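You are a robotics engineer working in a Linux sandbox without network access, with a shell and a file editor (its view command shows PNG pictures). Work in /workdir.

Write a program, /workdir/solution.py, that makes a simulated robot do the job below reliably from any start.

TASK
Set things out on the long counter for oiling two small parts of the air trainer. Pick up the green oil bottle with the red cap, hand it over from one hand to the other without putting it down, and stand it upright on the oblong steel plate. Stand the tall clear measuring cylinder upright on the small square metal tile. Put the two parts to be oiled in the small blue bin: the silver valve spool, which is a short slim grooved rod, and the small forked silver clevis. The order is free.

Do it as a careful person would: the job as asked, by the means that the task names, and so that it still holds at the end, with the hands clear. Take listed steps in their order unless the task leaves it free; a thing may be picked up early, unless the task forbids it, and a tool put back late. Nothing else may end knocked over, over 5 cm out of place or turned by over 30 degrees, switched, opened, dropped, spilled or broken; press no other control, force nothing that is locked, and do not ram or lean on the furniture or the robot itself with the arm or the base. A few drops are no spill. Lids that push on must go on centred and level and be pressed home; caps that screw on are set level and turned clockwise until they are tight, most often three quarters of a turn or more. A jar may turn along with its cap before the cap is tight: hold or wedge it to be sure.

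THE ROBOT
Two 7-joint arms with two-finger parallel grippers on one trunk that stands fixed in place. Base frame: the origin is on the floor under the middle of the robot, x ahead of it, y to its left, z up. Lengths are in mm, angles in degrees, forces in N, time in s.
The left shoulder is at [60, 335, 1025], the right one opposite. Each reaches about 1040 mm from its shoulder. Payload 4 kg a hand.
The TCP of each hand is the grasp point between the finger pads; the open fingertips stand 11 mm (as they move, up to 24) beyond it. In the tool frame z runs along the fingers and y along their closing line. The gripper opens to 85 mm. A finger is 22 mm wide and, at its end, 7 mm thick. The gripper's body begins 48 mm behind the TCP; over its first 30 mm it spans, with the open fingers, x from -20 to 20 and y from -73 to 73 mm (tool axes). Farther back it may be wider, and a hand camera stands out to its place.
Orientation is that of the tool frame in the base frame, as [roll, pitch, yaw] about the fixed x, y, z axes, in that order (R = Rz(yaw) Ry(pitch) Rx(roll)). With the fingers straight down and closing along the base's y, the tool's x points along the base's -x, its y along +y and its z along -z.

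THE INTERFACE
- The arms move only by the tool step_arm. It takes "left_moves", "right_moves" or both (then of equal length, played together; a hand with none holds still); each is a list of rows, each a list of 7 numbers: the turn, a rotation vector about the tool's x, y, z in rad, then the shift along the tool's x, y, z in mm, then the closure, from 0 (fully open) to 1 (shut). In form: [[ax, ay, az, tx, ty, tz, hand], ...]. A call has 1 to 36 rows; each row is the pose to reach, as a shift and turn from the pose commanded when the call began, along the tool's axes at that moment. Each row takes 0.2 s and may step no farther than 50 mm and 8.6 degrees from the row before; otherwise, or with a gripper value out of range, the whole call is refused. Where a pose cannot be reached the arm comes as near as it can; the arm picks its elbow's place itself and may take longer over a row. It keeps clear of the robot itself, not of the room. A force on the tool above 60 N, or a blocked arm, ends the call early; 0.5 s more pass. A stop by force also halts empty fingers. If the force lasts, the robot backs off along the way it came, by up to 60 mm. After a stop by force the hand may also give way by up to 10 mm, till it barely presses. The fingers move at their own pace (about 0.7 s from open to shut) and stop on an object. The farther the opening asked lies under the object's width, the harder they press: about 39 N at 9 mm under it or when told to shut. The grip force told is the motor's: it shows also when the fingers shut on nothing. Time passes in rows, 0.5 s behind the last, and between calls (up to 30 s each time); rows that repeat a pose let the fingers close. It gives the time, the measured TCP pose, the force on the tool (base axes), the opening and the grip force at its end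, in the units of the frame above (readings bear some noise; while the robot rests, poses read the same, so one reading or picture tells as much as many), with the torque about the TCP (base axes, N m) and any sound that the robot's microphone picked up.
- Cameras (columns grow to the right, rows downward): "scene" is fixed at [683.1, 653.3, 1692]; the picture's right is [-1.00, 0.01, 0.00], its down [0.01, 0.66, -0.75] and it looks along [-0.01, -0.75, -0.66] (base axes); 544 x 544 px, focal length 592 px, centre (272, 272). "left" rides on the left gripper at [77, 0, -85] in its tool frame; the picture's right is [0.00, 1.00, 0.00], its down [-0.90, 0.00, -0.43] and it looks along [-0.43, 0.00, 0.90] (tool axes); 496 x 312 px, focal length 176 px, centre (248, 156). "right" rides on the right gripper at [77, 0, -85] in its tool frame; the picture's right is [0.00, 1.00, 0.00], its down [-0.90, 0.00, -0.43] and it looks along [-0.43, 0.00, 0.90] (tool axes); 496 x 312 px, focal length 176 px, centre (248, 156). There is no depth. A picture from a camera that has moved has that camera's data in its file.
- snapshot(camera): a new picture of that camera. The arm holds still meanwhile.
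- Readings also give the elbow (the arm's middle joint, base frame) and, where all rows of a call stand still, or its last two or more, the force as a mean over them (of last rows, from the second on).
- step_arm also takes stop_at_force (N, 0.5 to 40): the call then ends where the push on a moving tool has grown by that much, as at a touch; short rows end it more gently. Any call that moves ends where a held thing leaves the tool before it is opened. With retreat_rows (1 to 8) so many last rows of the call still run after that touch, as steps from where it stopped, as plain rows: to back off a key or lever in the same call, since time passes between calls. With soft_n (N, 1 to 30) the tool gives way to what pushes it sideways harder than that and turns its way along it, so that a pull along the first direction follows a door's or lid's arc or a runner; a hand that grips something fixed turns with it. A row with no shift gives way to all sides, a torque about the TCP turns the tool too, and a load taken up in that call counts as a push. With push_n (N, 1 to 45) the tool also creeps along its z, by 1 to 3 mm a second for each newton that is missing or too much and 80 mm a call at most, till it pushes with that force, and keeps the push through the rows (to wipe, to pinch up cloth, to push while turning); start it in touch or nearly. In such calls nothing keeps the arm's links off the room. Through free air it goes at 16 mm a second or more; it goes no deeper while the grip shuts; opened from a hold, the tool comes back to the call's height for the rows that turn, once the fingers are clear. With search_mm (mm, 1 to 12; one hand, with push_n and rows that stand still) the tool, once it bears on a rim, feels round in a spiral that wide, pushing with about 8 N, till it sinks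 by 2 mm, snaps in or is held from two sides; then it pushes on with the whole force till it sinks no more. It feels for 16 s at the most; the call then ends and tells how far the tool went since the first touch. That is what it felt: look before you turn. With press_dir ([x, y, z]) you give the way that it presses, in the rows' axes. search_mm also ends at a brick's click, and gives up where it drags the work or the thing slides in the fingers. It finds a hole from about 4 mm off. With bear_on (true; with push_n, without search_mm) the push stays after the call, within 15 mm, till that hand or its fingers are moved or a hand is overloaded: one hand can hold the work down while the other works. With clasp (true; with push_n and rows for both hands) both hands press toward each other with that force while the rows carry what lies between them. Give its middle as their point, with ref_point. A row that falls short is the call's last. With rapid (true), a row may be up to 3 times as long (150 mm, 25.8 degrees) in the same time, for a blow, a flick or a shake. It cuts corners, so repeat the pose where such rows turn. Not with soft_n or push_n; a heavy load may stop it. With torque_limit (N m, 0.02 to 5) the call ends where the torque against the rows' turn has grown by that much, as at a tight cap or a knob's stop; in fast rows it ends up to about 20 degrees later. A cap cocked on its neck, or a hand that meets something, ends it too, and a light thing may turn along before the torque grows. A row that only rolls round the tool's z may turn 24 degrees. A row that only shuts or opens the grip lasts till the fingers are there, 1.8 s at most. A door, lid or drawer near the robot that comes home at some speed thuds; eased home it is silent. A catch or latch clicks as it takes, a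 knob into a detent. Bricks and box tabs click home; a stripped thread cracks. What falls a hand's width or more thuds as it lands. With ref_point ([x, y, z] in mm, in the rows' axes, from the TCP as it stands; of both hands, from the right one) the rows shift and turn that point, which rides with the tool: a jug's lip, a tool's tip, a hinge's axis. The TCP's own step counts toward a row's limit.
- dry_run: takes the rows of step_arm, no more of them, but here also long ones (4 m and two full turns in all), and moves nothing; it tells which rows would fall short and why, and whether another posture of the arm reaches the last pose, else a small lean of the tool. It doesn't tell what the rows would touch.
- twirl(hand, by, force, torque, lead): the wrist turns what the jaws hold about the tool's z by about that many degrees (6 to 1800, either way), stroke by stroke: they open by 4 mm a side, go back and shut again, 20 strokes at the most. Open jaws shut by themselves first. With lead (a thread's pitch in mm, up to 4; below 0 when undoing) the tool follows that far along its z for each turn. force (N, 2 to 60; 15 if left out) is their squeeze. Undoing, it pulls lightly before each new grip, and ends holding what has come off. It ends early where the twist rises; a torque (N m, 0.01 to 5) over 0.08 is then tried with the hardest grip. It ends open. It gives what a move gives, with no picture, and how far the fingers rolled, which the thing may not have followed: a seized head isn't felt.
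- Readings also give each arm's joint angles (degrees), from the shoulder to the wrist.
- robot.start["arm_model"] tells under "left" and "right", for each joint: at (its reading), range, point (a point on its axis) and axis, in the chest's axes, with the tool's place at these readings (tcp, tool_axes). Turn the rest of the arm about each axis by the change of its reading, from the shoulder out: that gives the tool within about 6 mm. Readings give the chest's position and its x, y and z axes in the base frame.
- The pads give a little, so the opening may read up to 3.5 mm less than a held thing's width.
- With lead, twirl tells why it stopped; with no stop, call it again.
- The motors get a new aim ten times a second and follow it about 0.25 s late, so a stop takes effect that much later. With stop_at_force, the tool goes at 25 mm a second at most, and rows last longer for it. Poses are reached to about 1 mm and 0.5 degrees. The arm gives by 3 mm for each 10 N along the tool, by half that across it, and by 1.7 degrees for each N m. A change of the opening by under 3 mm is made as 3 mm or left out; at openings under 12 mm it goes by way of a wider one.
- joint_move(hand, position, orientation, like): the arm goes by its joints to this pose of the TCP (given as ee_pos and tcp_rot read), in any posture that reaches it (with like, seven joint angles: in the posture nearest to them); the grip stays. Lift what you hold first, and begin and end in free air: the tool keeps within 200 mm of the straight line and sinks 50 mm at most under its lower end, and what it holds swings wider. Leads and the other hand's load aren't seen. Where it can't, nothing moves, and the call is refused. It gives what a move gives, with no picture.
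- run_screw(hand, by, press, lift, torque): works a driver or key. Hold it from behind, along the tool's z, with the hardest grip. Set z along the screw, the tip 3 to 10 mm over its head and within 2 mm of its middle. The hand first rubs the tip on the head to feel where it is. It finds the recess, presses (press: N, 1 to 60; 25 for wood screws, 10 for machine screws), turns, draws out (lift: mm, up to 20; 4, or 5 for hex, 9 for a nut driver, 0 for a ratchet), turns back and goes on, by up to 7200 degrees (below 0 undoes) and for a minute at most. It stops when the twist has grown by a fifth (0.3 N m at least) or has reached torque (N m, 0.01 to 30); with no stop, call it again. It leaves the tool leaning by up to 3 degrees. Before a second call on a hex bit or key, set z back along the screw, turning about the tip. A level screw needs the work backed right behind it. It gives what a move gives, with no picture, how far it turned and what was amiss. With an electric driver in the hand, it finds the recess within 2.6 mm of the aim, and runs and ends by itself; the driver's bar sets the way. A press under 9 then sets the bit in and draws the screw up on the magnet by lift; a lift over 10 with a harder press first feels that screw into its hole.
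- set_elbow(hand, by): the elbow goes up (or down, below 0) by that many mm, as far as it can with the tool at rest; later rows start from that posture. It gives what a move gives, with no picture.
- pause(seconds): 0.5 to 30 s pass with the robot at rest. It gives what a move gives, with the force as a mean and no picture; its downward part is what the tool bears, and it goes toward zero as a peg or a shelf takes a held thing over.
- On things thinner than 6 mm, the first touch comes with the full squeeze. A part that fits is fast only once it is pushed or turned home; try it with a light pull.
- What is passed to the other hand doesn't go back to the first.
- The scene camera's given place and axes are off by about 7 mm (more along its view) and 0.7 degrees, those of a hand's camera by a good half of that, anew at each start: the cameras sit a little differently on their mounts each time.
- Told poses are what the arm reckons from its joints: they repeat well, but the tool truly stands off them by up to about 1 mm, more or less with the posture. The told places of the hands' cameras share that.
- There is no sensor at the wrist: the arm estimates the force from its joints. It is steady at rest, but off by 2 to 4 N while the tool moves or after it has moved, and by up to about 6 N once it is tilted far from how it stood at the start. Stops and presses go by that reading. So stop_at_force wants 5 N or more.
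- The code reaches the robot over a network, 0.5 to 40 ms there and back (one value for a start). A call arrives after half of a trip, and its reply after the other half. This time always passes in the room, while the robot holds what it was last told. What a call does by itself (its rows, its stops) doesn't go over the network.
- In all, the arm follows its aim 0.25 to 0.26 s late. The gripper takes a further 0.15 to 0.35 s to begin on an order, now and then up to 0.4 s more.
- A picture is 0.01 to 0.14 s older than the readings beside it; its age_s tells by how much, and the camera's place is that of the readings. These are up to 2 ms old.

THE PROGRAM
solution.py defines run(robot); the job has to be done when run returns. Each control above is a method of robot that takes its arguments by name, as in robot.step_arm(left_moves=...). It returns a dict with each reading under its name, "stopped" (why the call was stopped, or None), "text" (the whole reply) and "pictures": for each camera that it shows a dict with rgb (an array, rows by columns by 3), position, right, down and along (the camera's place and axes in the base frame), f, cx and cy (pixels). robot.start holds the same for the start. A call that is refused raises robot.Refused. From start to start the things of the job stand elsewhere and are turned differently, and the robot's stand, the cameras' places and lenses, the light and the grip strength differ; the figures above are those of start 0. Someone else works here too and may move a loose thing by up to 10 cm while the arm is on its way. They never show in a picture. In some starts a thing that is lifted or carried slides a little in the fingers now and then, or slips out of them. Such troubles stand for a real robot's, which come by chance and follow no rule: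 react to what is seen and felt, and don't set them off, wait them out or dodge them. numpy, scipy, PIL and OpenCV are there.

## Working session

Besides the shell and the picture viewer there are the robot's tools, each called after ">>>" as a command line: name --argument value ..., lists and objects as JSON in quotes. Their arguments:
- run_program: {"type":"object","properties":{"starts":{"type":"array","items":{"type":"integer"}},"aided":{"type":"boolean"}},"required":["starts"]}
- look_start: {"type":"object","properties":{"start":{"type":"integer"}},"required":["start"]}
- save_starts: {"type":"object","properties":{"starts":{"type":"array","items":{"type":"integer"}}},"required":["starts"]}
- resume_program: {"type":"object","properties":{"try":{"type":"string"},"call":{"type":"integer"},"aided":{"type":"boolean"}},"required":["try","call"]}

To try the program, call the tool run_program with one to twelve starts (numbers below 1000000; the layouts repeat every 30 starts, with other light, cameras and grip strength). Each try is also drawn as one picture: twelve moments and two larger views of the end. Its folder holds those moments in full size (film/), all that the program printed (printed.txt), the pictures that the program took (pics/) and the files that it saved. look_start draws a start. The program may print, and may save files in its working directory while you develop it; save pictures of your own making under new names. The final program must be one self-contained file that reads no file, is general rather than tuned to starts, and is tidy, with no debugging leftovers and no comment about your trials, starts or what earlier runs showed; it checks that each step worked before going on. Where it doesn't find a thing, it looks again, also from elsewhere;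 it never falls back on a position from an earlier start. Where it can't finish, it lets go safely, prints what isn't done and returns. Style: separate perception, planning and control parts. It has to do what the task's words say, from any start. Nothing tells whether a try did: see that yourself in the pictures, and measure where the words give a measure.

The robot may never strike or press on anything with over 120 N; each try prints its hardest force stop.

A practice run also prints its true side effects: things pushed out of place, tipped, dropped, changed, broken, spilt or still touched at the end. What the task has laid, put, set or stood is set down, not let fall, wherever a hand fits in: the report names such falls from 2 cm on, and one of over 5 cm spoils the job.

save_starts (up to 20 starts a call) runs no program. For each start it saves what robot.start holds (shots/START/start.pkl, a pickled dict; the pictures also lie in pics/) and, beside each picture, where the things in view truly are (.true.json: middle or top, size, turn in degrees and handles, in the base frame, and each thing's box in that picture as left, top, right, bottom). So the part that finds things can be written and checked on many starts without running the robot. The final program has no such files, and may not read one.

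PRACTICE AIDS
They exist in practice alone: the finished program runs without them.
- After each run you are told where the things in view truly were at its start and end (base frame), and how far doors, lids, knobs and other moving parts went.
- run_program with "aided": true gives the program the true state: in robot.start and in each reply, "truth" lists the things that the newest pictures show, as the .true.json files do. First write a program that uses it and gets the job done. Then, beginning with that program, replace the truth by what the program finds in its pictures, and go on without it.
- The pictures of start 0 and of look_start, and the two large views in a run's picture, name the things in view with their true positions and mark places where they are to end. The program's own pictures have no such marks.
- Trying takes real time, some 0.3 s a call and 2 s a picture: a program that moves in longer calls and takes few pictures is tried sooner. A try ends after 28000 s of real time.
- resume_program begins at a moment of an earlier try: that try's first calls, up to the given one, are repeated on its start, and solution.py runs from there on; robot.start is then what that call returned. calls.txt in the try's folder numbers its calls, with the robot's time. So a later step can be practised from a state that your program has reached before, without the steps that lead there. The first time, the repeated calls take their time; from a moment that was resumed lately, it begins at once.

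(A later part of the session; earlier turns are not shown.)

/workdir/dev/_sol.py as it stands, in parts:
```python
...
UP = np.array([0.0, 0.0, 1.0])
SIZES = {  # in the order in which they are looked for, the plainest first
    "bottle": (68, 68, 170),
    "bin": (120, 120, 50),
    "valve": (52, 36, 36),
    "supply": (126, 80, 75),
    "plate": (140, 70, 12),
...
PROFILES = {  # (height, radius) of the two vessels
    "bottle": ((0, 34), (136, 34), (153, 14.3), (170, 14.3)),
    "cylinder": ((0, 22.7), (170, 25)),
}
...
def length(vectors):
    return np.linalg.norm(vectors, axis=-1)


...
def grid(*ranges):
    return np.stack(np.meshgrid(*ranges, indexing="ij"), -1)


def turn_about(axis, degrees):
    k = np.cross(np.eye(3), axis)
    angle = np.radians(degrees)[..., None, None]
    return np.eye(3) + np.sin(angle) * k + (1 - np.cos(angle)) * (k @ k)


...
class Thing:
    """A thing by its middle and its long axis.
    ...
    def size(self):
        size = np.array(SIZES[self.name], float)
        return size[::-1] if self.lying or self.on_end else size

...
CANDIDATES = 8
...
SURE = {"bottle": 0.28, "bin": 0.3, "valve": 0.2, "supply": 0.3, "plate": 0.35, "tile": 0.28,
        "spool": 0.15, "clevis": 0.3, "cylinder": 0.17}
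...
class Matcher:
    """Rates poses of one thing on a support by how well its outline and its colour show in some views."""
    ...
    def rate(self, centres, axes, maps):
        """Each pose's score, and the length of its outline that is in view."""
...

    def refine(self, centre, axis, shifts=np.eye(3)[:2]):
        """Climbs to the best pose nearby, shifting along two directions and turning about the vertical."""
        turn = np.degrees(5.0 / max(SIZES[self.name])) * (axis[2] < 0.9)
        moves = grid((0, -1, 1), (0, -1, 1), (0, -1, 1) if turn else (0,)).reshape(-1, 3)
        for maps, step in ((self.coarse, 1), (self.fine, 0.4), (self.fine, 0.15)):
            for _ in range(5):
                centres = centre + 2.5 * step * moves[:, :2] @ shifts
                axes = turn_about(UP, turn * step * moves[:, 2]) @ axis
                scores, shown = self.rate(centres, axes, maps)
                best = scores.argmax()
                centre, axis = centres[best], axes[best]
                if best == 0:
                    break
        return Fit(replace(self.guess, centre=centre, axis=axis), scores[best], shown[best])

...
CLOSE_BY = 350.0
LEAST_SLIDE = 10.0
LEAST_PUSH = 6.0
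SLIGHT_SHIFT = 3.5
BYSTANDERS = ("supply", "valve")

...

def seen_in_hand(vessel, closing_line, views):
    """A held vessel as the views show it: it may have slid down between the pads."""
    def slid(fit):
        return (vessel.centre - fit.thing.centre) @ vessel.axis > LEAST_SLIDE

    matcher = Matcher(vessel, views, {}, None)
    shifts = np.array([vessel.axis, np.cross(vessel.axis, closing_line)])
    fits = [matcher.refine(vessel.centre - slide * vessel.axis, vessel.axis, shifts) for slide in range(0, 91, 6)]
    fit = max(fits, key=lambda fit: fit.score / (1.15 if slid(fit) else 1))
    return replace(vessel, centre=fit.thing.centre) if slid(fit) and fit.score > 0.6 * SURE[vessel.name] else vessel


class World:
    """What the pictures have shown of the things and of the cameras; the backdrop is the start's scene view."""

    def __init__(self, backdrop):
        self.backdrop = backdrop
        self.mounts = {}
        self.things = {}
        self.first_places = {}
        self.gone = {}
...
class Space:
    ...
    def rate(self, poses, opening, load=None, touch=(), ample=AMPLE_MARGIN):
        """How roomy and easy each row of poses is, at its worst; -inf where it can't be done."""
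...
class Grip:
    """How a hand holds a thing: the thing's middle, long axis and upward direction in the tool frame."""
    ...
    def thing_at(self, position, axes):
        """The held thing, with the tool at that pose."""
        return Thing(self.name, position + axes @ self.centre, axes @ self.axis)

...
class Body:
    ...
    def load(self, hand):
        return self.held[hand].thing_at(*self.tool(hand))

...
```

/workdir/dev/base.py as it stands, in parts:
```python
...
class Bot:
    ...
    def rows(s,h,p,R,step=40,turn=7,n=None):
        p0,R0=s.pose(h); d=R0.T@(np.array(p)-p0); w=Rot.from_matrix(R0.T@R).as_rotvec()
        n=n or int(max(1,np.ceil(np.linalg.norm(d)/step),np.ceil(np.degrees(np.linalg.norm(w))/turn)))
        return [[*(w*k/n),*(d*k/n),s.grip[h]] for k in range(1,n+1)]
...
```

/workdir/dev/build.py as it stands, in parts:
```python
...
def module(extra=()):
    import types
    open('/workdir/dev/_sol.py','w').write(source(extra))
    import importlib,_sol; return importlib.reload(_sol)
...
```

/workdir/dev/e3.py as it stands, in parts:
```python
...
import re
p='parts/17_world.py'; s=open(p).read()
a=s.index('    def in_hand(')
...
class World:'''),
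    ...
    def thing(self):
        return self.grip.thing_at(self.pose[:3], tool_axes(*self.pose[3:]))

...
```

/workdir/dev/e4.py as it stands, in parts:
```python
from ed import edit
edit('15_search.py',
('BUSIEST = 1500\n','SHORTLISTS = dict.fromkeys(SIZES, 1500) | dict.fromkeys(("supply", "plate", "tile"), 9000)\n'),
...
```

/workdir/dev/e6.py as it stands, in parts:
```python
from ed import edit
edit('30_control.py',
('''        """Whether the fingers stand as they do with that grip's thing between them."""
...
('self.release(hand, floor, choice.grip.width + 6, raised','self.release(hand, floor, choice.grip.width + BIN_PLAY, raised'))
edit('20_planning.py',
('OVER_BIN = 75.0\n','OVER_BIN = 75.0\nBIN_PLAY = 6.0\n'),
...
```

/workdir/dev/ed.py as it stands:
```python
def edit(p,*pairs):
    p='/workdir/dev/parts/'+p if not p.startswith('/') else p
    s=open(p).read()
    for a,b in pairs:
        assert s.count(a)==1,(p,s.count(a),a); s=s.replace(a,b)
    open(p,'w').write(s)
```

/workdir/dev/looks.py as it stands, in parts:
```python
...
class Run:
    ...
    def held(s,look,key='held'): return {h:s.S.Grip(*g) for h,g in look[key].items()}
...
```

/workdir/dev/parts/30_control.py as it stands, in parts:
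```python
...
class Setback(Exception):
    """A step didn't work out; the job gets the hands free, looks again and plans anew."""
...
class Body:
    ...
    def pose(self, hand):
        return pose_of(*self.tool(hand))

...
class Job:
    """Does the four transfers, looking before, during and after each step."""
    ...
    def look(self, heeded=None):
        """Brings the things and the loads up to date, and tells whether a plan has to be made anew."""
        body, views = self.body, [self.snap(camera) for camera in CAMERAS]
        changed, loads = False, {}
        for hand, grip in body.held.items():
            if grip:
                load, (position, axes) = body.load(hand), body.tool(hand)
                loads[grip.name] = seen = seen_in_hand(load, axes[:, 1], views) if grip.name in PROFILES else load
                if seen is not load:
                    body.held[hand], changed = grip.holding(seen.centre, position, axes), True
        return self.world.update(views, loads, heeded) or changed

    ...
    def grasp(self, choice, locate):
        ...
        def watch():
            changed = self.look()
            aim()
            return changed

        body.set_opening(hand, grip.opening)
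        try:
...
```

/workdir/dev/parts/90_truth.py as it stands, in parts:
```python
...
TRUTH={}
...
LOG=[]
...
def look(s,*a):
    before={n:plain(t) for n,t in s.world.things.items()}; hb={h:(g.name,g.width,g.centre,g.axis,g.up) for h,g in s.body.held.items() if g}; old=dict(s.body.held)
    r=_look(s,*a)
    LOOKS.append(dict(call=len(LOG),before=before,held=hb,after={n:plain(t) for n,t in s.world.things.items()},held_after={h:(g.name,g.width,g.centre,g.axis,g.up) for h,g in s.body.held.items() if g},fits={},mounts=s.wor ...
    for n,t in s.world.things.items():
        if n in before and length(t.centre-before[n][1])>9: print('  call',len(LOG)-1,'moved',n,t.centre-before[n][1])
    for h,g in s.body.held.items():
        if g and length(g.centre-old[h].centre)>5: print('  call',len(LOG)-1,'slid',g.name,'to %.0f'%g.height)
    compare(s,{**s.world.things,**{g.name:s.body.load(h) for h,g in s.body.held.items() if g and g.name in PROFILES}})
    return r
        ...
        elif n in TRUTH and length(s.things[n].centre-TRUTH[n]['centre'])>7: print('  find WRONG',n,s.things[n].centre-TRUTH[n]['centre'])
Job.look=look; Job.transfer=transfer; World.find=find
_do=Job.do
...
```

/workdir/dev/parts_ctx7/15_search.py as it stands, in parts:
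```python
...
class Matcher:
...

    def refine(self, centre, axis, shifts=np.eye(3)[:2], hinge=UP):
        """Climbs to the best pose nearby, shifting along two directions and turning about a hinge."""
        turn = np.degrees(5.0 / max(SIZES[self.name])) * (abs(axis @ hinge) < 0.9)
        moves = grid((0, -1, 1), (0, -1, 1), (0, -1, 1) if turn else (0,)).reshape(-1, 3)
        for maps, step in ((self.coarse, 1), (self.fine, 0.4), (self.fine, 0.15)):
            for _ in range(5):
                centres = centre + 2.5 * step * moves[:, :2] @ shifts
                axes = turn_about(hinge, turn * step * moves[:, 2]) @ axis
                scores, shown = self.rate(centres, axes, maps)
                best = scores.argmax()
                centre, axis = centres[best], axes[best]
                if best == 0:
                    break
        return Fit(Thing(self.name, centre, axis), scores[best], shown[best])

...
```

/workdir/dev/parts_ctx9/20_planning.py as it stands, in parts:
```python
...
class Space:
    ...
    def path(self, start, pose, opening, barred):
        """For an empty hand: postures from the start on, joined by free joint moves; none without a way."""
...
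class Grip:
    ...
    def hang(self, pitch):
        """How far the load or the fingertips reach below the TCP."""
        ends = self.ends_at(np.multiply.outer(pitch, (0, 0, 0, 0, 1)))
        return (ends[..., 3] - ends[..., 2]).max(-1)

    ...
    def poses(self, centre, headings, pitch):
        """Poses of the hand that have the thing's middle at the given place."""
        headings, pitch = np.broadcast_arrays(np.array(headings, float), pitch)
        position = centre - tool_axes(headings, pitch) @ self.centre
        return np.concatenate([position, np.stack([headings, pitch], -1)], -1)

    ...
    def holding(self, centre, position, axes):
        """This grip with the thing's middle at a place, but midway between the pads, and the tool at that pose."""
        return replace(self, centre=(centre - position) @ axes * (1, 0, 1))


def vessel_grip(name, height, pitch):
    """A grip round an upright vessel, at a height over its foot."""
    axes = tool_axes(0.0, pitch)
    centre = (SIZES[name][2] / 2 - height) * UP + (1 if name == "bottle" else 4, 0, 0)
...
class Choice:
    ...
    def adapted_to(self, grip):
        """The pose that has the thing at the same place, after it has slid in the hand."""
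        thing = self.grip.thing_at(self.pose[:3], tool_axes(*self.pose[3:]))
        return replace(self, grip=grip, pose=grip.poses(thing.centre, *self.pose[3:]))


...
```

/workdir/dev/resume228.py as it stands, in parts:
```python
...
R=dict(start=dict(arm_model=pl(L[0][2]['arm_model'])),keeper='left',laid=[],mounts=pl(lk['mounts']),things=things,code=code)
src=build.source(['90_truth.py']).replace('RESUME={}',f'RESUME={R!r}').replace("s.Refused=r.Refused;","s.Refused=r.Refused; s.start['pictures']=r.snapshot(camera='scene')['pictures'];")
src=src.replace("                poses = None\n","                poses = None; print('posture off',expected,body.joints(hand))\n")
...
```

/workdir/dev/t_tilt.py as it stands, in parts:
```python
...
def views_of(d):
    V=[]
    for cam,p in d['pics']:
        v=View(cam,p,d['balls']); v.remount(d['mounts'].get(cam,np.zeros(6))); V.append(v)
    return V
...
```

```bash
cat /tmp/bash_jobs.1000/863d9e7dc17f/stdout; cd /workdir/dev; cat > a_tilt.py <<'E'
import pickle,numpy as np
np.set_printoptions(precision=2,suppress=True,linewidth=200)
D=pickle.load(open('/tmp/tilt1.pkl','rb'))
for n in('cylinder','bottle'):
    X=[d for d in D if d['name']==n]; rows=[]
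    for d in X:
        s,q=max(d['out'],key=lambda o:o[0]); fs,fq=max(d['flat'],key=lambda o:o[0]); lean=np.degrees(np.arctan((q[1]-q[2])/170))
        rows.append((s,fs,lean,q[0]-d['true'][0],(q[1]+q[2])/2-d['true'][1],d['true'][2],np.nan_to_num(d['prior_tilt'])))
    A=np.array(rows); up=(A[:,5]<=1)&(A[:,6]<2)
    print(n,len(A),'upright',up.sum(),'score pct',np.percentile(A[up,0],[1,5,50,95]))
    print('  lean pct',np.percentile(A[up,2],[.5,2,10,50,90,98,99.5]),'slide err',np.percentile(A[up,3],[.5,2,50,98,99.5]),'ahead err',np.percentile(A[up,4],[.5,2,50,98,99.5]))
    print('  gain pct',np.percentile(A[up,0]/A[up,1],[50,90,98,99.5,100]))
    print('  false leans')
    for d,r,u in zip(X,A,up):
        if u and abs(r[2])>3: print('   ',d['run'],d['call'],'h%.0f'%d['height'],r[:5],'gain %.2f'%(r[0]/r[1]))
    print('  true tilts')
    for d,r,u in zip(X,A,up):
        if abs(r[5]-r[6])>=2: print('   ',d['run'],d['call'],'h%.0f'%d['height'],r,'gain %.2f'%(r[0]/r[1]))
E
python3 a_tilt.py | cut -c1-150 | head -150
```

```text
1858 0.6931338978788952
cylinder 518 upright 497 score pct [0.22 0.26 0.33 0.43]
  lean pct [-1.71 -1.39 -1.02 -0.32  0.56  1.77  4.57] slide err [-3.82 -2.77 -0.31  2.21  5.23] ahead err [-4.51 -2.6   0.49  2.96  5.58]
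  gain pct [1.06 1.17 1.26 1.4  1.5 ]
  false leans
    023_start98 279 h95 [ 0.22  0.22  8.37  4.22 14.21] gain 1.04
    025_start103 166 h95 [ 0.24  0.25  4.5  -0.3  -2.9 ] gain 0.97
    027_start113 202 h96 [ 0.31  0.26  3.81 -0.08 -5.45] gain 1.21
    027_start115 83 h95 [ 0.21  0.18  5.73 38.74  8.56] gain 1.15
    027_start116 57 h95 [ 0.27  0.26  3.58  0.05 -6.27] gain 1.03
    027_start116 61 h95 [ 0.31  0.24  3.24 -0.41 -4.36] gain 1.30
    030_start174 130 h96 [0.27 0.32 4.65 5.1  7.41] gain 0.85
  true tilts
    025_start105 41 h95 [ 0.36  0.25  3.37 -0.07  1.14  3.    0.29] gain 1.43
    025_start105 45 h111 [ 0.32  0.18  3.45  1.29 -0.21  3.    0.38] gain 1.74
    025_start105 49 h111 [ 0.4   0.22  2.82  1.69 -0.12  3.    0.4 ] gain 1.81
    025_start105 53 h111 [ 0.39  0.23  2.59  1.97 -1.06  3.    0.23] gain 1.76
    025_start105 57 h111 [0.42 0.27 3.39 0.71 0.41 3.   0.48] gain 1.59
    025_start105 61 h111 [ 0.34  0.24  2.93  2.43 -1.04  3.    0.19] gain 1.46
    025_start105 65 h111 [ 0.35  0.27  3.6  -0.49 -0.54  3.    0.19] gain 1.29
    028_start146 72 h95 [ 0.45  0.17  7.5   0.66 -1.2   8.    0.19] gain 2.65
    028_start146 76 h95 [ 0.39  0.18  7.1   3.14 -2.07  8.    0.23] gain 2.21
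    028_start146 80 h122 [ 0.45  0.16  7.31  1.33 -1.11  8.    0.11] gain 2.89
    028_start146 84 h122 [ 0.49  0.15  7.35  1.43 -1.    8.    0.21] gain 3.32
    028_start146 88 h122 [ 0.42  0.18  7.02  2.71 -1.5   8.    0.15] gain 2.31
    028_start146 92 h122 [ 0.48  0.23  7.68  1.68 -1.84  8.    0.05] gain 2.13
    029_start126 100 h95 [ 0.38  0.32 -0.63  2.19 -1.42  3.    0.21] gain 1.19
bottle 1340 upright 1293 score pct [0.34 0.4  0.55 0.65]
  lean pct [-5.07 -1.69 -0.72 -0.08  0.61  2.27  8.52] slide err [-6.22 -3.13 -0.15  2.64 15.28] ahead err [-6.94 -3.21  0.19  2.03  4.12]
  gain pct [1.03 1.11 1.19 1.27 1.85]
  false leans
    022_start65 68 h89 [0.37 0.43 7.54 2.53 4.87] gain 0.85
    022_start68 56 h35 [ 0.46  0.46  3.37 -1.08 -2.86] gain 1.00
    022_start68 60 h35 [ 0.46  0.4   3.39 -0.61 -2.61] gain 1.14
    022_start79 40 h88 [ 0.52  0.42  9.35 -0.75 -6.46] gain 1.24
    022_start79 44 h101 [ 0.45  0.47  6.79  1.12 -4.56] gain 0.96
    022_start79 48 h101 [ 0.51  0.49  3.72  0.41 -0.32] gain 1.04
    022_start79 92 h35 [ 0.35  0.35  3.01 -0.1  -1.93] gain 0.98
    022_start79 99 h35 [  0.43   0.41  22.43  -3.35 -14.93] gain 1.05
    022_start79 119 h52 [  0.45   0.36  21.82  -4.06 -15.46] gain 1.25
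    022_start90 99 h35 [ 0.48  0.37 -4.06  2.52 -3.21] gain 1.28
    022_start90 103 h35 [ 0.44  0.51 -3.93  2.56 -0.67] gain 0.87
    022_start90 115 h35 [ 0.49  0.5  -4.18  2.98 -7.35] gain 0.98
    023_start79 40 h88 [  0.46   0.4   12.38  -0.77 -10.87] gain 1.16
    023_start79 44 h88 [  0.48   0.38  12.4   -0.66 -10.98] gain 1.28
    025_start104 149 h36 [ 0.31  0.25 -8.2   3.39  4.75] gain 1.23
    025_start109 111 h36 [ 0.37  0.34  9.99 -6.61 11.87] gain 1.09
    027_start115 167 h52 [ 0.28  0.3   4.6  26.13 -1.17] gain 0.93
    027_start115 171 h52 [ 0.32  0.29  4.67 27.36 -1.76] gain 1.10
    027_start115 175 h52 [ 0.33  0.28  4.41 28.11 -1.51] gain 1.15
    027_start115 179 h52 [ 0.36  0.3   4.54 28.18 -1.61] gain 1.21
    027_start115 183 h52 [ 0.34  0.32  4.48 27.63 -1.64] gain 1.09
    027_start117 192 h36 [ 0.34  0.31 -8.59  7.34 -6.3 ] gain 1.09
    028_start148 138 h35 [ 0.41  0.38 -8.63  4.99  1.66] gain 1.06
    029_start120 86 h35 [ 0.37  0.41 -4.25  3.08 -3.11] gain 0.89
    029_start120 94 h35 [ 0.44  0.47 -3.89  3.68 -5.7 ] gain 0.93
    029_start120 98 h35 [ 0.42  0.54 10.17 10.68 -7.99] gain 0.77
    029_start120 102 h35 [ 0.44  0.42 -4.25  3.6  -3.4 ] gain 1.05
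    029_start122 155 h36 [ 0.4   0.34 -6.54  4.   -4.05] gain 1.15
    029_start122 159 h36 [  0.41   0.39  -6.69   4.62 -10.25] gain 1.06
    029_start123 95 h34 [ 0.37  0.32 -5.08  2.99 -4.27] gain 1.13
    029_start125 90 h35 [ 0.44  0.4  -4.65  1.78 -4.83] gain 1.09
    029_start125 98 h35 [ 0.52  0.37 -5.04  2.51 -3.25] gain 1.40
    029_start125 102 h35 [ 0.47  0.44 -4.94  2.1   0.7 ] gain 1.08
    029_start128 44 h36 [ 0.52  0.41 -3.3   1.27 -4.86] gain 1.26
    030_start172 134 h35 [ 0.47  0.54  5.98  2.98 -4.36] gain 0.86
    030_start172 138 h35 [ 0.51  0.4  -6.48 -2.25  8.72] gain 1.27
    030_start172 146 h35 [  0.58   0.53  -3.66 -13.42  10.37] gain 1.08
  true tilts
    025_start101 48 h88 [ 0.41  0.35 -3.7  -1.16 -0.84  7.    0.3 ] gain 1.17
    025_start101 52 h88 [  0.28   0.19 -30.23   2.    -2.87  35.     0.43] gain 1.47
    025_start101 56 h88 [  0.39   0.16 -32.22  -2.69   2.81  30.     0.69] gain 2.48
    025_start101 60 h88 [  0.36   0.18 -29.2   -0.82   0.08  30.     0.26] gain 1.98
    025_start101 64 h88 [  0.37   0.19 -28.94   0.18   1.22  30.     0.32] gain 1.96
    025_start101 68 h88 [  0.41   0.16 -29.08  -0.15   1.55  30.     0.23] gain 2.63
    025_start101 72 h88 [  0.36   0.18 -28.42  -1.5   -1.66  30.     0.25] gain 2.00
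    025_start101 76 h88 [  0.35   0.17 -23.49   2.25  -2.98  30.     0.25] gain 2.00
    025_start101 80 h88 [  0.39   0.13 -29.21   1.65   2.07  30.     0.25] gain 2.93
    025_start101 84 h88 [  0.38   0.17 -30.32  -0.6    2.21  30.     0.23] gain 2.26
    025_start101 89 h88 [  0.4    0.13 -29.49  -3.83   1.42  29.     0.65] gain 3.18
    025_start101 93 h88 [  0.42   0.14 -28.99  -3.26   1.27  29.     0.6 ] gain 3.07
    025_start101 97 h88 [  0.4    0.14 -28.27  -0.91   0.76  29.     0.61] gain 2.85
    025_start101 101 h88 [  0.35   0.18 -27.93  -0.28   0.27  29.     0.57] gain 1.95
    025_start101 105 h88 [  0.37   0.15 -28.05  -0.9   -0.47  29.     0.54] gain 2.51
    025_start107 44 h89 [ 0.47  0.43  1.9   0.2  -1.89  5.    0.3 ] gain 1.08
    025_start107 47 h142 [ 0.46  0.43  1.92  0.45 -1.92  5.    0.3 ] gain 1.08
    025_start107 138 h87 [ 0.67  0.45  2.32 -0.38 -0.05  3.    0.35] gain 1.48
    025_start107 142 h87 [0.46 0.38 1.85 0.19 1.09 3.   0.04] gain 1.22
    025_start107 146 h87 [ 0.52  0.41  3.16 -0.59  1.    3.    0.42] gain 1.29
    025_start107 151 h87 [ 0.55  0.41  3.07 -0.51  0.94  3.    0.39] gain 1.32
    025_start107 155 h87 [ 0.53  0.39  3.24 -0.64  1.06  3.    0.42] gain 1.35
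    025_start107 159 h87 [ 0.58  0.41  2.59 -0.64  0.53  3.    0.42] gain 1.40
    025_start107 163 h87 [ 0.61  0.42  2.25 -0.39  0.63  3.    0.42] gain 1.46
    025_start107 167 h87 [ 0.62  0.41  2.34 -0.01 -0.56  3.    0.39] gain 1.52
    025_start107 175 h36 [ 0.57  0.35 -2.76 -1.18  0.5   3.    0.07] gain 1.64
    025_start107 180 h36 [ 0.57  0.33 -3.03 -1.06  0.56  3.    0.07] gain 1.73
    025_start107 184 h36 [ 0.58  0.36 -3.05 -1.36 -0.14  3.    0.11] gain 1.61
    025_start107 188 h36 [ 0.52  0.3  -3.26 -4.71 -0.09  3.    0.1 ] gain 1.74
    025_start107 192 h36 [ 0.66  0.35 -2.95 -5.01 -0.4   3.    0.12] gain 1.88
    025_start107 196 h36 [ 0.64  0.32 -3.05 -5.13 -0.24  3.    0.19] gain 2.00
    025_start107 200 h36 [ 0.57  0.33 -2.84 -6.04  0.14  3.    0.1 ] gain 1.69
    025_start107 204 h36 [ 0.53  0.36 -3.05 -5.86  0.19  3.    0.21] gain 1.48
    025_start107 208 h36 [ 0.53  0.35 -2.93 -6.88 -0.19  3.    0.25] gain 1.50
    025_start107 212 h36 [ 0.47  0.33 -2.74 -3.71 -0.32  3.    0.46] gain 1.42
    025_start107 216 h36 [ 0.55  0.32 -2.57 -0.7  -0.27  3.    0.18] gain 1.70
    027_start117 104 h89 [ 0.48  0.45  0.76  0.07 -3.99  4.    0.77] gain 1.05
    027_start117 107 h144 [ 0.48  0.46 -0.57 -1.43 -2.64  4.    0.77] gain 1.04
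```

```bash
cd /workdir/dev; cp -r parts parts_v3; cat ed.py; python3 - <<'E'
from ed import edit
edit('15_search.py','''    def refine(self, centre, axis, shifts=np.eye(3)[:2]):
        """Climbs to the best pose nearby, shifting along two directions and turning about the vertical."""
        turn = np.degrees(5.0 / max(SIZES[self.name])) * (axis[2] < 0.9)
''','''    def refine(self, centre, axis, shifts=np.eye(3)[:2], hinge=UP):
        """Climbs to the best pose nearby, shifting along two directions and turning about a third."""
        turn = np.degrees(5.0 / max(SIZES[self.name])) * (axis @ hinge < 0.9)
''')
edit('15_search.py','axes = turn_about(UP, turn * step * moves[:, 2]) @ axis','axes = turn_about(hinge, turn * step * moves[:, 2]) @ axis')
s=open('parts/17_world.py').read()
a=s.index('def seen_in_hand'); b=s.index('class World')
s=s[:a]+'''def swung_fit(matcher, vessel, tcp, closing_line):
    """The best fit of a vessel that has slid between the pads and swung about their closing line."""
    shifts = np.array([vessel.axis, np.cross(vessel.axis, closing_line)])
    offsets = vessel.centre - tcp + grid(np.arange(-90.0, 5, 4), np.arange(-12, 13, 3)).reshape(-1, 2) @ shifts
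    turns = turn_about(closing_line, np.arange(-MOST_SWING, MOST_SWING + 1, 2))
    centres = tcp + np.concatenate([offsets @ turn.T for turn in turns])
    axes = np.repeat(turns @ vessel.axis, len(offsets), 0)
    scores, fits = matcher.rate(centres, axes, matcher.coarse)[0], []
    for _ in range(CANDIDATES):
        i = scores.argmax()
        fits.append(matcher.refine(centres[i], axes[i], shifts, closing_line))
        scores[length(centres - centres[i]) + 85 * length(axes - axes[i]) < 10] = 0
    return max(fits, key=lambda fit: fit.score)


def seen_in_hand(vessel, tcp, closing_line, views):
    """A held vessel as the views show it: it may have slid down between the pads, or come to lean."""
    def slid(fit):
        return (vessel.centre - fit.thing.centre) @ vessel.axis > LEAST_SLIDE

    matcher = Matcher(vessel, views, {}, None)
    shifts = np.array([vessel.axis, np.cross(vessel.axis, closing_line)])
    fits = [matcher.refine(vessel.centre - slide * vessel.axis, vessel.axis, shifts, vessel.axis)
            for slide in range(0, 91, 6)]
    swung = swung_fit(matcher, vessel, tcp, closing_line)
    leans = np.degrees(length(swung.thing.axis - vessel.axis)) > LEAST_LEAN
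    if leans and swung.sure and swung.score > 1.4 * max(fit.score for fit in fits):
        return swung.thing
    fit = max(fits, key=lambda fit: fit.score / (1.15 if slid(fit) else 1))
    return fit.thing if slid(fit) and fit.score > 0.6 * SURE[vessel.name] else vessel


'''+s[b:]
s=s.replace('LEAST_SLIDE = 10.0\n','LEAST_SLIDE = 10.0\nLEAST_LEAN = 2.5\nMOST_SWING = 30.0\n')
open('parts/17_world.py','w').write(s)
E
cat > t_tilt2.py <<'E'
"""seen_in_hand on the logged looks, with the logged prior and with a prior that is tilted and slid"""
import build,sys,glob,os,pickle,numpy as np,cv2,time,zlib
cv2.setNumThreads(1)
S=build.module()
from _sol import *
from t_tilt import views_of
def parts(vessel,tcp,line,views):
    m=Matcher(vessel,views,{},None); shifts=np.array([vessel.axis,np.cross(vessel.axis,line)])
    fits=[m.refine(vessel.centre-s*vessel.axis,vessel.axis,shifts,vessel.axis) for s in range(0,91,6)]
    sw=S.swung_fit(m,vessel,tcp,line)
    pl=lambda f:(f.score,f.shown,f.thing.centre,f.thing.axis)
    return [pl(f) for f in fits],pl(sw)
def one(f):
    res=[]; rng=np.random.default_rng(zlib.crc32(f.encode()))
    for d in pickle.load(open(f,'rb')):
        g=Grip(*d['grip']); load=g.thing_at(d['pos'],d['axes']); line=d['axes'][:,1]; V=views_of(d); T=np.array(d['truth']['centre'])
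        base=dict(run=d['run'],call=d['call'],name=g.name,height=g.height,T=T,tilt=d['truth']['tilt'],line=line,tcp=d['pos'])
        t=time.time(); res.append(dict(base,lean=0,slide=0,prior=(load.centre,load.axis),fits=parts(load,d['pos'],line,V),dt=time.time()-t))
        if d['truth']['tilt']<=1 and load.axis[2]>0.999:
            lean=rng.choice([4,6,9,15])*rng.choice([-1,1]); slide=rng.choice([0,15,30]); R=turn_about(line,lean)
            c=d['pos']+R@(T-d['pos']+slide*UP+rng.uniform(-4,4)*np.cross(UP,line)); c-=line*((c-d['pos'])@line); p=Thing(g.name,c,R@UP)
            res.append(dict(base,lean=lean,slide=slide,prior=(p.centre,p.axis),fits=parts(p,d['pos'],line,V),dt=0))
    return res
if __name__=='__main__':
    from multiprocessing import Pool
    with Pool(2) as p: D=sum(p.map(one,sorted(glob.glob('/tmp/held/*.pkl')),1),[])
    pickle.dump(D,open('/tmp/tilt2.pkl','wb')); print(len(D),np.mean([d['dt'] for d in D if d['dt']]))
E
export OMP_NUM_THREADS=1 OPENBLAS_NUM_THREADS=1; time python3 t_tilt2.py
```

```text
def edit(p,*pairs):
    p='/workdir/dev/parts/'+p if not p.startswith('/') else p
    s=open(p).read()
    for a,b in pairs:
        assert s.count(a)==1,(p,s.count(a),a); s=s.replace(a,b)
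    open(p,'w').write(s)Traceback (most recent call last):
  File "<stdin>", line 2, in <module>
  File "/workdir/dev/ed.py", line 4, in edit
    for a,b in pairs:
        ^^^
ValueError: too many values to unpack (expected 2)
multiprocessing.pool.RemoteTraceback: 
"""
Traceback (most recent call last):
  File "/workdir/dev/t_tilt2.py", line 18, in one
    t=time.time(); res.append(dict(base,lean=0,slide=0,prior=(load.centre,load.axis),fits=parts(load,d['pos'],line,V),dt=time.time()-t))
                                                                                          ~~~~~^^^^^^^^^^^^^^^^^^^^^^
  File "/workdir/dev/t_tilt2.py", line 9, in parts
    fits=[m.refine(vessel.centre-s*vessel.axis,vessel.axis,shifts,vessel.axis) for s in range(0,91,6)]
          ~~~~~~~~^^^^^^^^^^^^^^^^^^^^^^^^^^^^^^^^^^^^^^^^^^^^^^^^^^^^^^^^^^^^
TypeError: Matcher.refine() takes from 3 to 4 positional arguments but 5 were given
"""

The above exception was the direct cause of the following exception:

Traceback (most recent call last):
  File "/workdir/dev/t_tilt2.py", line 26, in <module>
    with Pool(2) as p: D=sum(p.map(one,sorted(glob.glob('/tmp/held/*.pkl')),1),[])
                             ~~~~~^^^^^^^^^^^^^^^^^^^^^^^^^^^^^^^^^^^^^^^^^^^^
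TypeError: Matcher.refine() takes from 3 to 4 positional arguments but 5 were given

real	0m12.594s
user	0m18.033s
sys	0m4.351s
```

```bash
cd /workdir/dev; diff -r parts parts_v3 && python3 - <<'E'
from ed import edit
edit('15_search.py',('''    def refine(self, centre, axis, shifts=np.eye(3)[:2]):
        """Climbs to the best pose nearby, shifting along two directions and turning about the vertical."""
        turn = np.degrees(5.0 / max(SIZES[self.name])) * (axis[2] < 0.9)
''','''    def refine(self, centre, axis, shifts=np.eye(3)[:2], hinge=UP):
        """Climbs to the best pose nearby, shifting along two directions and turning about a third."""
        turn = np.degrees(5.0 / max(SIZES[self.name])) * (axis @ hinge < 0.9)
'''),('axes = turn_about(UP, turn * step * moves[:, 2]) @ axis','axes = turn_about(hinge, turn * step * moves[:, 2]) @ axis'))
s=open('parts/17_world.py').read()
a=s.index('def seen_in_hand'); b=s.index('class World')
s=s[:a]+'''def swung_fit(matcher, vessel, tcp, closing_line):
    """The best fit of a vessel that has slid between the pads and swung about their closing line."""
    shifts = np.array([vessel.axis, np.cross(vessel.axis, closing_line)])
    offsets = vessel.centre - tcp + grid(np.arange(-90.0, 5, 4), np.arange(-12, 13, 3)).reshape(-1, 2) @ shifts
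    turns = turn_about(closing_line, np.arange(-MOST_SWING, MOST_SWING + 1, 2))
    centres = tcp + np.concatenate([offsets @ turn.T for turn in turns])
    axes = np.repeat(turns @ vessel.axis, len(offsets), 0)
    scores, fits = matcher.rate(centres, axes, matcher.coarse)[0], []
    for _ in range(CANDIDATES):
        i = scores.argmax()
        fits.append(matcher.refine(centres[i], axes[i], shifts, closing_line))
        scores[length(centres - centres[i]) + 85 * length(axes - axes[i]) < 10] = 0
    return max(fits, key=lambda fit: fit.score)


def seen_in_hand(vessel, tcp, closing_line, views):
    """A held vessel as the views show it: it may have slid down between the pads, or come to lean."""
    def slid(fit):
        return (vessel.centre - fit.thing.centre) @ vessel.axis > LEAST_SLIDE

    matcher = Matcher(vessel, views, {}, None)
    shifts = np.array([vessel.axis, np.cross(vessel.axis, closing_line)])
    fits = [matcher.refine(vessel.centre - slide * vessel.axis, vessel.axis, shifts, vessel.axis)
            for slide in range(0, 91, 6)]
    swung = swung_fit(matcher, vessel, tcp, closing_line)
    leans = np.degrees(length(swung.thing.axis - vessel.axis)) > LEAST_LEAN
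    if leans and swung.sure and swung.score > 1.4 * max(fit.score for fit in fits):
        return swung.thing
    fit = max(fits, key=lambda fit: fit.score / (1.15 if slid(fit) else 1))
    return fit.thing if slid(fit) and fit.score > 0.6 * SURE[vessel.name] else vessel


'''+s[b:]
s=s.replace('LEAST_SLIDE = 10.0\n','LEAST_SLIDE = 10.0\nLEAST_LEAN = 2.5\nMOST_SWING = 30.0\n')
open('parts/17_world.py','w').write(s)
E
export OMP_NUM_THREADS=1 OPENBLAS_NUM_THREADS=1; time python3 t_tilt2.py
```

```text
Still running in the background as job /tmp/bash_jobs.1000/1344cd9c43eb (pid 13679).
```

```bash
cd /workdir/dev; cat > a_tilt2.py <<'E'
import pickle,sys,numpy as np
np.set_printoptions(precision=2,suppress=True,linewidth=200)
D=pickle.load(open('/tmp/tilt2.pkl','rb')); SURE={'bottle':.28,'cylinder':.17}; UP=np.array([0,0,1.])
ang=lambda a,b: np.degrees(np.arccos(np.clip(a@b,-1,1)))
def decide(d,G):
    flat,sw=d['fits']; c,a=d['prior']; slid=lambda f:(c-f[2])@a>10
    if G and ang(sw[3],a)>2.5 and sw[0]>SURE[d['name']] and sw[0]>G*max(f[0] for f in flat): return 'swung',sw[2],sw[3]
    f=max(flat,key=lambda f:f[0]/(1.15 if slid(f) else 1))
    return ('slid',f[2],a) if slid(f) and f[0]>.6*SURE[d['name']] else ('same',c,a)
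def err(d,c,a):
    fw=np.cross(UP,d['line']); e=(c-85*a)-(d['T']-85*UP); return abs(e@fw),abs(e[2]),ang(a,UP)
for n in SURE:
  for G in (0,1.2,1.3,1.4,1.5):
    print(n,'gain',G)
    for lean in(0,4,6,9,15):
        X=[d for d in D if d['name']==n and abs(d['lean'])==lean and d['tilt']<=1 and (lean or d['prior'][1][2]>.999)]
        R=[decide(d,G) for d in X]; E=np.array([err(d,*r[1:]) for d,r in zip(X,R)])
        print('   lean',lean,len(X),'swung',sum(r[0]=='swung' for r in R),'foot err 50/90/99/max',np.percentile(E[:,0],[50,90,99,100]),'tilt left',np.percentile(E[:,2],[50,90,99,100]),'z',np.percentile(E[:,1],[90,100]))
        if lean==0 and G in(1.3,):
            for d,r,e in zip(X,R,E):
                if r[0]=='swung': print('       ',d['run'],d['call'],'h%.0f'%d['height'],e,'%.2f'%d['fits'][1][0],'gain %.2f'%(d['fits'][1][0]/max(f[0] for f in d['fits'][0])))
E
```

```text
(no output)
```

```bash
cat /tmp/bash_jobs.1000/1344cd9c43eb/stdout; cd /workdir/dev; python3 a_tilt2.py
```

```text
3648 0.603196657127405
bottle gain 0
   lean 0 1293 swung 0 foot err 50/90/99/max [0.63 1.69 3.23 5.91] tilt left [0.21 0.41 0.52 0.7 ] z [ 1.   29.88]
   lean 4 299 swung 0 foot err 50/90/99/max [ 7.85 10.68 12.65 15.17] tilt left [4. 4. 4. 4.] z [ 2.87 38.92]
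   lean 6 325 swung 0 foot err 50/90/99/max [10.85 15.41 17.86 22.23] tilt left [6. 6. 6. 6.] z [ 6.9  73.75]
   lean 9 329 swung 0 foot err 50/90/99/max [16.05 23.32 25.49 26.01] tilt left [9. 9. 9. 9.] z [15.9 90.1]
   lean 15 340 swung 0 foot err 50/90/99/max [20.16 35.86 39.25 45.51] tilt left [15. 15. 15. 15.] z [30.53 82.58]
bottle gain 1.2
   lean 0 1293 swung 7 foot err 50/90/99/max [ 0.63  1.72  3.4  29.35] tilt left [ 0.21  0.41  0.58 12.46] z [ 1.   29.88]
   lean 4 299 swung 272 foot err 50/90/99/max [ 0.97  3.09 14.58 22.78] tilt left [ 0.36  4.    4.51 10.67] z [ 2.05 35.65]
   lean 6 325 swung 317 foot err 50/90/99/max [ 1.02  2.46 12.78 31.18] tilt left [ 0.36  1.08  6.   13.35] z [ 2.06 28.33]
   lean 9 329 swung 324 foot err 50/90/99/max [ 0.99  3.01 21.8  29.53] tilt left [ 0.43  1.23  9.   12.51] z [1.76 7.58]
   lean 15 340 swung 340 foot err 50/90/99/max [ 0.95  2.58  8.5  29.03] tilt left [ 0.35  1.25  4.84 12.24] z [ 2.26 27.73]
bottle gain 1.3
   lean 0 1293 swung 0 foot err 50/90/99/max [0.63 1.69 3.23 5.91] tilt left [0.21 0.41 0.52 0.7 ] z [ 1.   29.88]
   lean 4 299 swung 251 foot err 50/90/99/max [ 1.02  7.85 14.58 22.78] tilt left [ 0.39  4.    4.51 10.67] z [ 2.09 35.65]
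   lean 6 325 swung 304 foot err 50/90/99/max [ 1.05  2.69 14.65 22.7 ] tilt left [0.36 1.4  6.   6.  ] z [ 2.06 30.15]
   lean 9 329 swung 317 foot err 50/90/99/max [ 1.01  3.58 22.15 29.53] tilt left [ 0.44  1.34  9.   12.51] z [1.88 8.52]
   lean 15 340 swung 336 foot err 50/90/99/max [ 0.95  2.63 25.24 38.06] tilt left [ 0.35  1.29 13.92 15.  ] z [ 2.28 27.73]
bottle gain 1.4
   lean 0 1293 swung 0 foot err 50/90/99/max [0.63 1.69 3.23 5.91] tilt left [0.21 0.41 0.52 0.7 ] z [ 1.   29.88]
   lean 4 299 swung 212 foot err 50/90/99/max [ 1.2   9.24 12.34 22.78] tilt left [ 0.44  4.    4.01 10.67] z [ 2.05 35.65]
   lean 6 325 swung 288 foot err 50/90/99/max [ 1.06  6.61 16.15 22.7 ] tilt left [0.36 6.   6.   6.  ] z [ 2.07 30.15]
   lean 9 329 swung 308 foot err 50/90/99/max [ 1.06  4.08 23.35 29.53] tilt left [ 0.45  1.78  9.   12.51] z [ 1.97 15.97]
   lean 15 340 swung 335 foot err 50/90/99/max [ 0.95  2.64 26.22 38.06] tilt left [ 0.36  1.32 15.   15.  ] z [ 2.32 27.73]
bottle gain 1.5
   lean 0 1293 swung 0 foot err 50/90/99/max [0.63 1.69 3.23 5.91] tilt left [0.21 0.41 0.52 0.7 ] z [ 1.   29.88]
   lean 4 299 swung 161 foot err 50/90/99/max [ 1.59  9.89 12.5  15.17] tilt left [0.72 4.   4.   6.61] z [ 2.21 38.92]
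   lean 6 325 swung 251 foot err 50/90/99/max [ 1.2  12.65 16.93 22.7 ] tilt left [0.47 6.   6.   6.  ] z [ 2.28 30.49]
   lean 9 329 swung 295 foot err 50/90/99/max [ 1.1   7.06 23.84 29.53] tilt left [ 0.48  9.    9.   12.51] z [ 2.14 31.25]
   lean 15 340 swung 331 foot err 50/90/99/max [ 0.96  2.73 35.31 38.06] tilt left [ 0.37  1.34 15.   15.  ] z [ 2.35 27.73]
cylinder gain 0
   lean 0 497 swung 0 foot err 50/90/99/max [0.78 1.92 3.82 4.49] tilt left [0.23 0.41 0.54 0.57] z [0.79 4.39]
   lean 4 124 swung 0 foot err 50/90/99/max [ 7.6  11.02 12.74 13.5 ] tilt left [4. 4. 4. 4.] z [ 3.93 30.25]
   lean 6 126 swung 0 foot err 50/90/99/max [ 9.77 15.23 18.49 18.86] tilt left [6. 6. 6. 6.] z [15.94 45.38]
   lean 9 122 swung 0 foot err 50/90/99/max [13.41 24.87 28.35 32.  ] tilt left [9. 9. 9. 9.] z [35.11 80.66]
   lean 15 125 swung 0 foot err 50/90/99/max [24.16 37.38 45.28 46.15] tilt left [15. 15. 15. 15.] z [32.84 93.46]
cylinder gain 1.2
   lean 0 497 swung 1 foot err 50/90/99/max [0.78 1.94 3.97 8.35] tilt left [0.23 0.41 0.54 2.88] z [0.79 4.39]
   lean 4 124 swung 118 foot err 50/90/99/max [ 1.32  3.55 11.27 11.69] tilt left [0.51 1.26 4.   4.  ] z [ 1.88 53.7 ]
   lean 6 126 swung 122 foot err 50/90/99/max [ 1.54  3.31 12.01 59.68] tilt left [ 0.49  1.46  6.   20.65] z [ 2.22 54.58]
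   lean 9 122 swung 122 foot err 50/90/99/max [1.35 2.84 6.08 6.74] tilt left [0.47 1.16 2.   2.31] z [1.83 5.48]
   lean 15 125 swung 125 foot err 50/90/99/max [1.32 2.7  5.82 8.21] tilt left [0.41 1.12 2.2  2.84] z [1.79 5.37]
cylinder gain 1.3
   lean 0 497 swung 1 foot err 50/90/99/max [0.78 1.94 3.97 8.35] tilt left [0.23 0.41 0.54 2.88] z [0.79 4.39]
        027_start116 61 h95 [8.35 0.54 2.88] 0.31 gain 1.31
   lean 4 124 swung 108 foot err 50/90/99/max [ 1.39  6.25 11.49 11.69] tilt left [0.56 4.   4.   4.  ] z [ 1.97 53.7 ]
   lean 6 126 swung 118 foot err 50/90/99/max [ 1.58  3.46 12.01 59.68] tilt left [ 0.51  1.88  6.   20.65] z [ 2.3  54.58]
   lean 9 122 swung 122 foot err 50/90/99/max [1.35 2.84 6.08 6.74] tilt left [0.47 1.16 2.   2.31] z [1.83 5.48]
   lean 15 125 swung 125 foot err 50/90/99/max [1.32 2.7  5.82 8.21] tilt left [0.41 1.12 2.2  2.84] z [1.79 5.37]
cylinder gain 1.4
   lean 0 497 swung 0 foot err 50/90/99/max [0.78 1.92 3.82 4.49] tilt left [0.23 0.41 0.54 0.57] z [0.79 4.39]
   lean 4 124 swung 90 foot err 50/90/99/max [ 1.79  9.59 11.66 13.5 ] tilt left [0.67 4.   4.   4.  ] z [ 1.97 15.36]
   lean 6 126 swung 110 foot err 50/90/99/max [ 1.82  9.93 12.68 59.68] tilt left [ 0.56  6.    6.   20.65] z [ 2.68 54.58]
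   lean 9 122 swung 120 foot err 50/90/99/max [1.37 2.9  6.2  6.74] tilt left [0.49 1.27 7.59 9.  ] z [ 1.88 30.88]
   lean 15 125 swung 124 foot err 50/90/99/max [ 1.32  2.71  7.64 14.14] tilt left [ 0.43  1.21  2.71 15.  ] z [ 1.85 32.17]
cylinder gain 1.5
   lean 0 497 swung 0 foot err 50/90/99/max [0.78 1.92 3.82 4.49] tilt left [0.23 0.41 0.54 0.57] z [0.79 4.39]
   lean 4 124 swung 69 foot err 50/90/99/max [ 2.57 10.48 12.69 13.5 ] tilt left [1.04 4.   4.   4.  ] z [ 2.21 30.25]
   lean 6 126 swung 105 foot err 50/90/99/max [ 1.87 10.41 13.72 59.68] tilt left [ 0.62  6.    6.   20.65] z [ 3.04 54.58]
   lean 9 122 swung 114 foot err 50/90/99/max [ 1.4   3.55 17.77 22.64] tilt left [0.55 1.6  9.   9.  ] z [ 2.28 44.12]
   lean 15 125 swung 122 foot err 50/90/99/max [ 1.32  2.71 15.43 36.94] tilt left [ 0.43  1.24 15.   15.  ] z [ 1.88 32.75]
```

```bash
cd /workdir/dev; python3 - <<'E'
from ed import edit
edit('17_world.py',('swung.score > 1.4 * max','swung.score > 1.35 * max'),('np.arange(-90.0, 5, 4)','np.arange(-88.0, 17, 4)'),
 ('''        scores[length(centres - centres[i]) + 85 * length(axes - axes[i]) < 10] = 0
''','''        scores[length(centres - centres[i]) + vessel.size.max() / 2 * length(axes - axes[i]) < 10] = 0
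'''))
edit('20_planning.py',('''        return replace(self, centre=(centre - position) @ axes * (1, 0, 1))
''','''        return replace(self, centre=(centre - position) @ axes * (1, 0, 1))

    def seen_as(self, vessel, position, axes):
        """This grip with its vessel placed and leaning as it is seen, and the tool at that pose."""
        return replace(self.holding(vessel.centre, position, axes), axis=vessel.axis @ axes, up=vessel.axis @ axes)
'''),('''        """The pose that has the thing at the same place, after it has slid in the hand."""''','''        """The pose that has the vessel upright at the same place, after it has shifted in the hand."""'''),
('pose=grip.poses(thing.centre, *self.pose[3:]))','pose=grip.poses(thing.centre, self.pose[3], grip.upright_pitch))'))
edit('30_control.py',('''                loads[grip.name] = seen = seen_in_hand(load, axes[:, 1], views) if grip.name in PROFILES else load
                if seen is not load:
                    body.held[hand], changed = grip.holding(seen.centre, position, axes), True
''','''                seen = seen_in_hand(load, position, axes[:, 1], views) if grip.name in PROFILES else load
                loads[grip.name] = seen
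                if seen is not load:
                    body.held[hand], changed = grip.seen_as(seen, position, axes), True
'''),('''                self.look()
                pose[2] = surface + body.held[hand].hang(pose[4])
''','''                self.look()
                if abs(body.held[hand].upright_pitch - pose[4]) > LEAST_LEAN:
                    raise Setback(f"the {choice.grip.name} has come to lean in the {hand} hand")
                pose[2] = surface + body.held[hand].hang(pose[4])
'''))
edit('90_truth.py',('''print('  call',len(LOG)-1,'slid',g.name,'to %.0f'%g.height)''','''print('  call',len(LOG)-1,'slid',g.name,'to %.0f'%g.height)
        if g and length(g.axis-old[h].axis)>.01: print('  call',len(LOG)-1,'LEANS',g.name,'pitch %.1f -> %.1f'%(old[h].upright_pitch,g.upright_pitch),'true tilt',TRUTH[g.name]['tilt'])'''),
('''Job.look=look;''','''_release=Job.release
def release(s,hand,*a):
    n=s.body.held[hand].name
    if n in PROFILES and n in TRUTH: print('  call',len(LOG)-1,'release',n,'true tilt',TRUTH[n]['tilt'],'pitch %.0f'%s.body.pose(hand)[4])
    return _release(s,hand,*a)
Job.release=release
Job.look=look;'''))
E
python3 build.py 90_truth.py; python3 -c "import sys; sys.path.insert(0,'/workdir'); import solution"
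```

```text
(no output)
```

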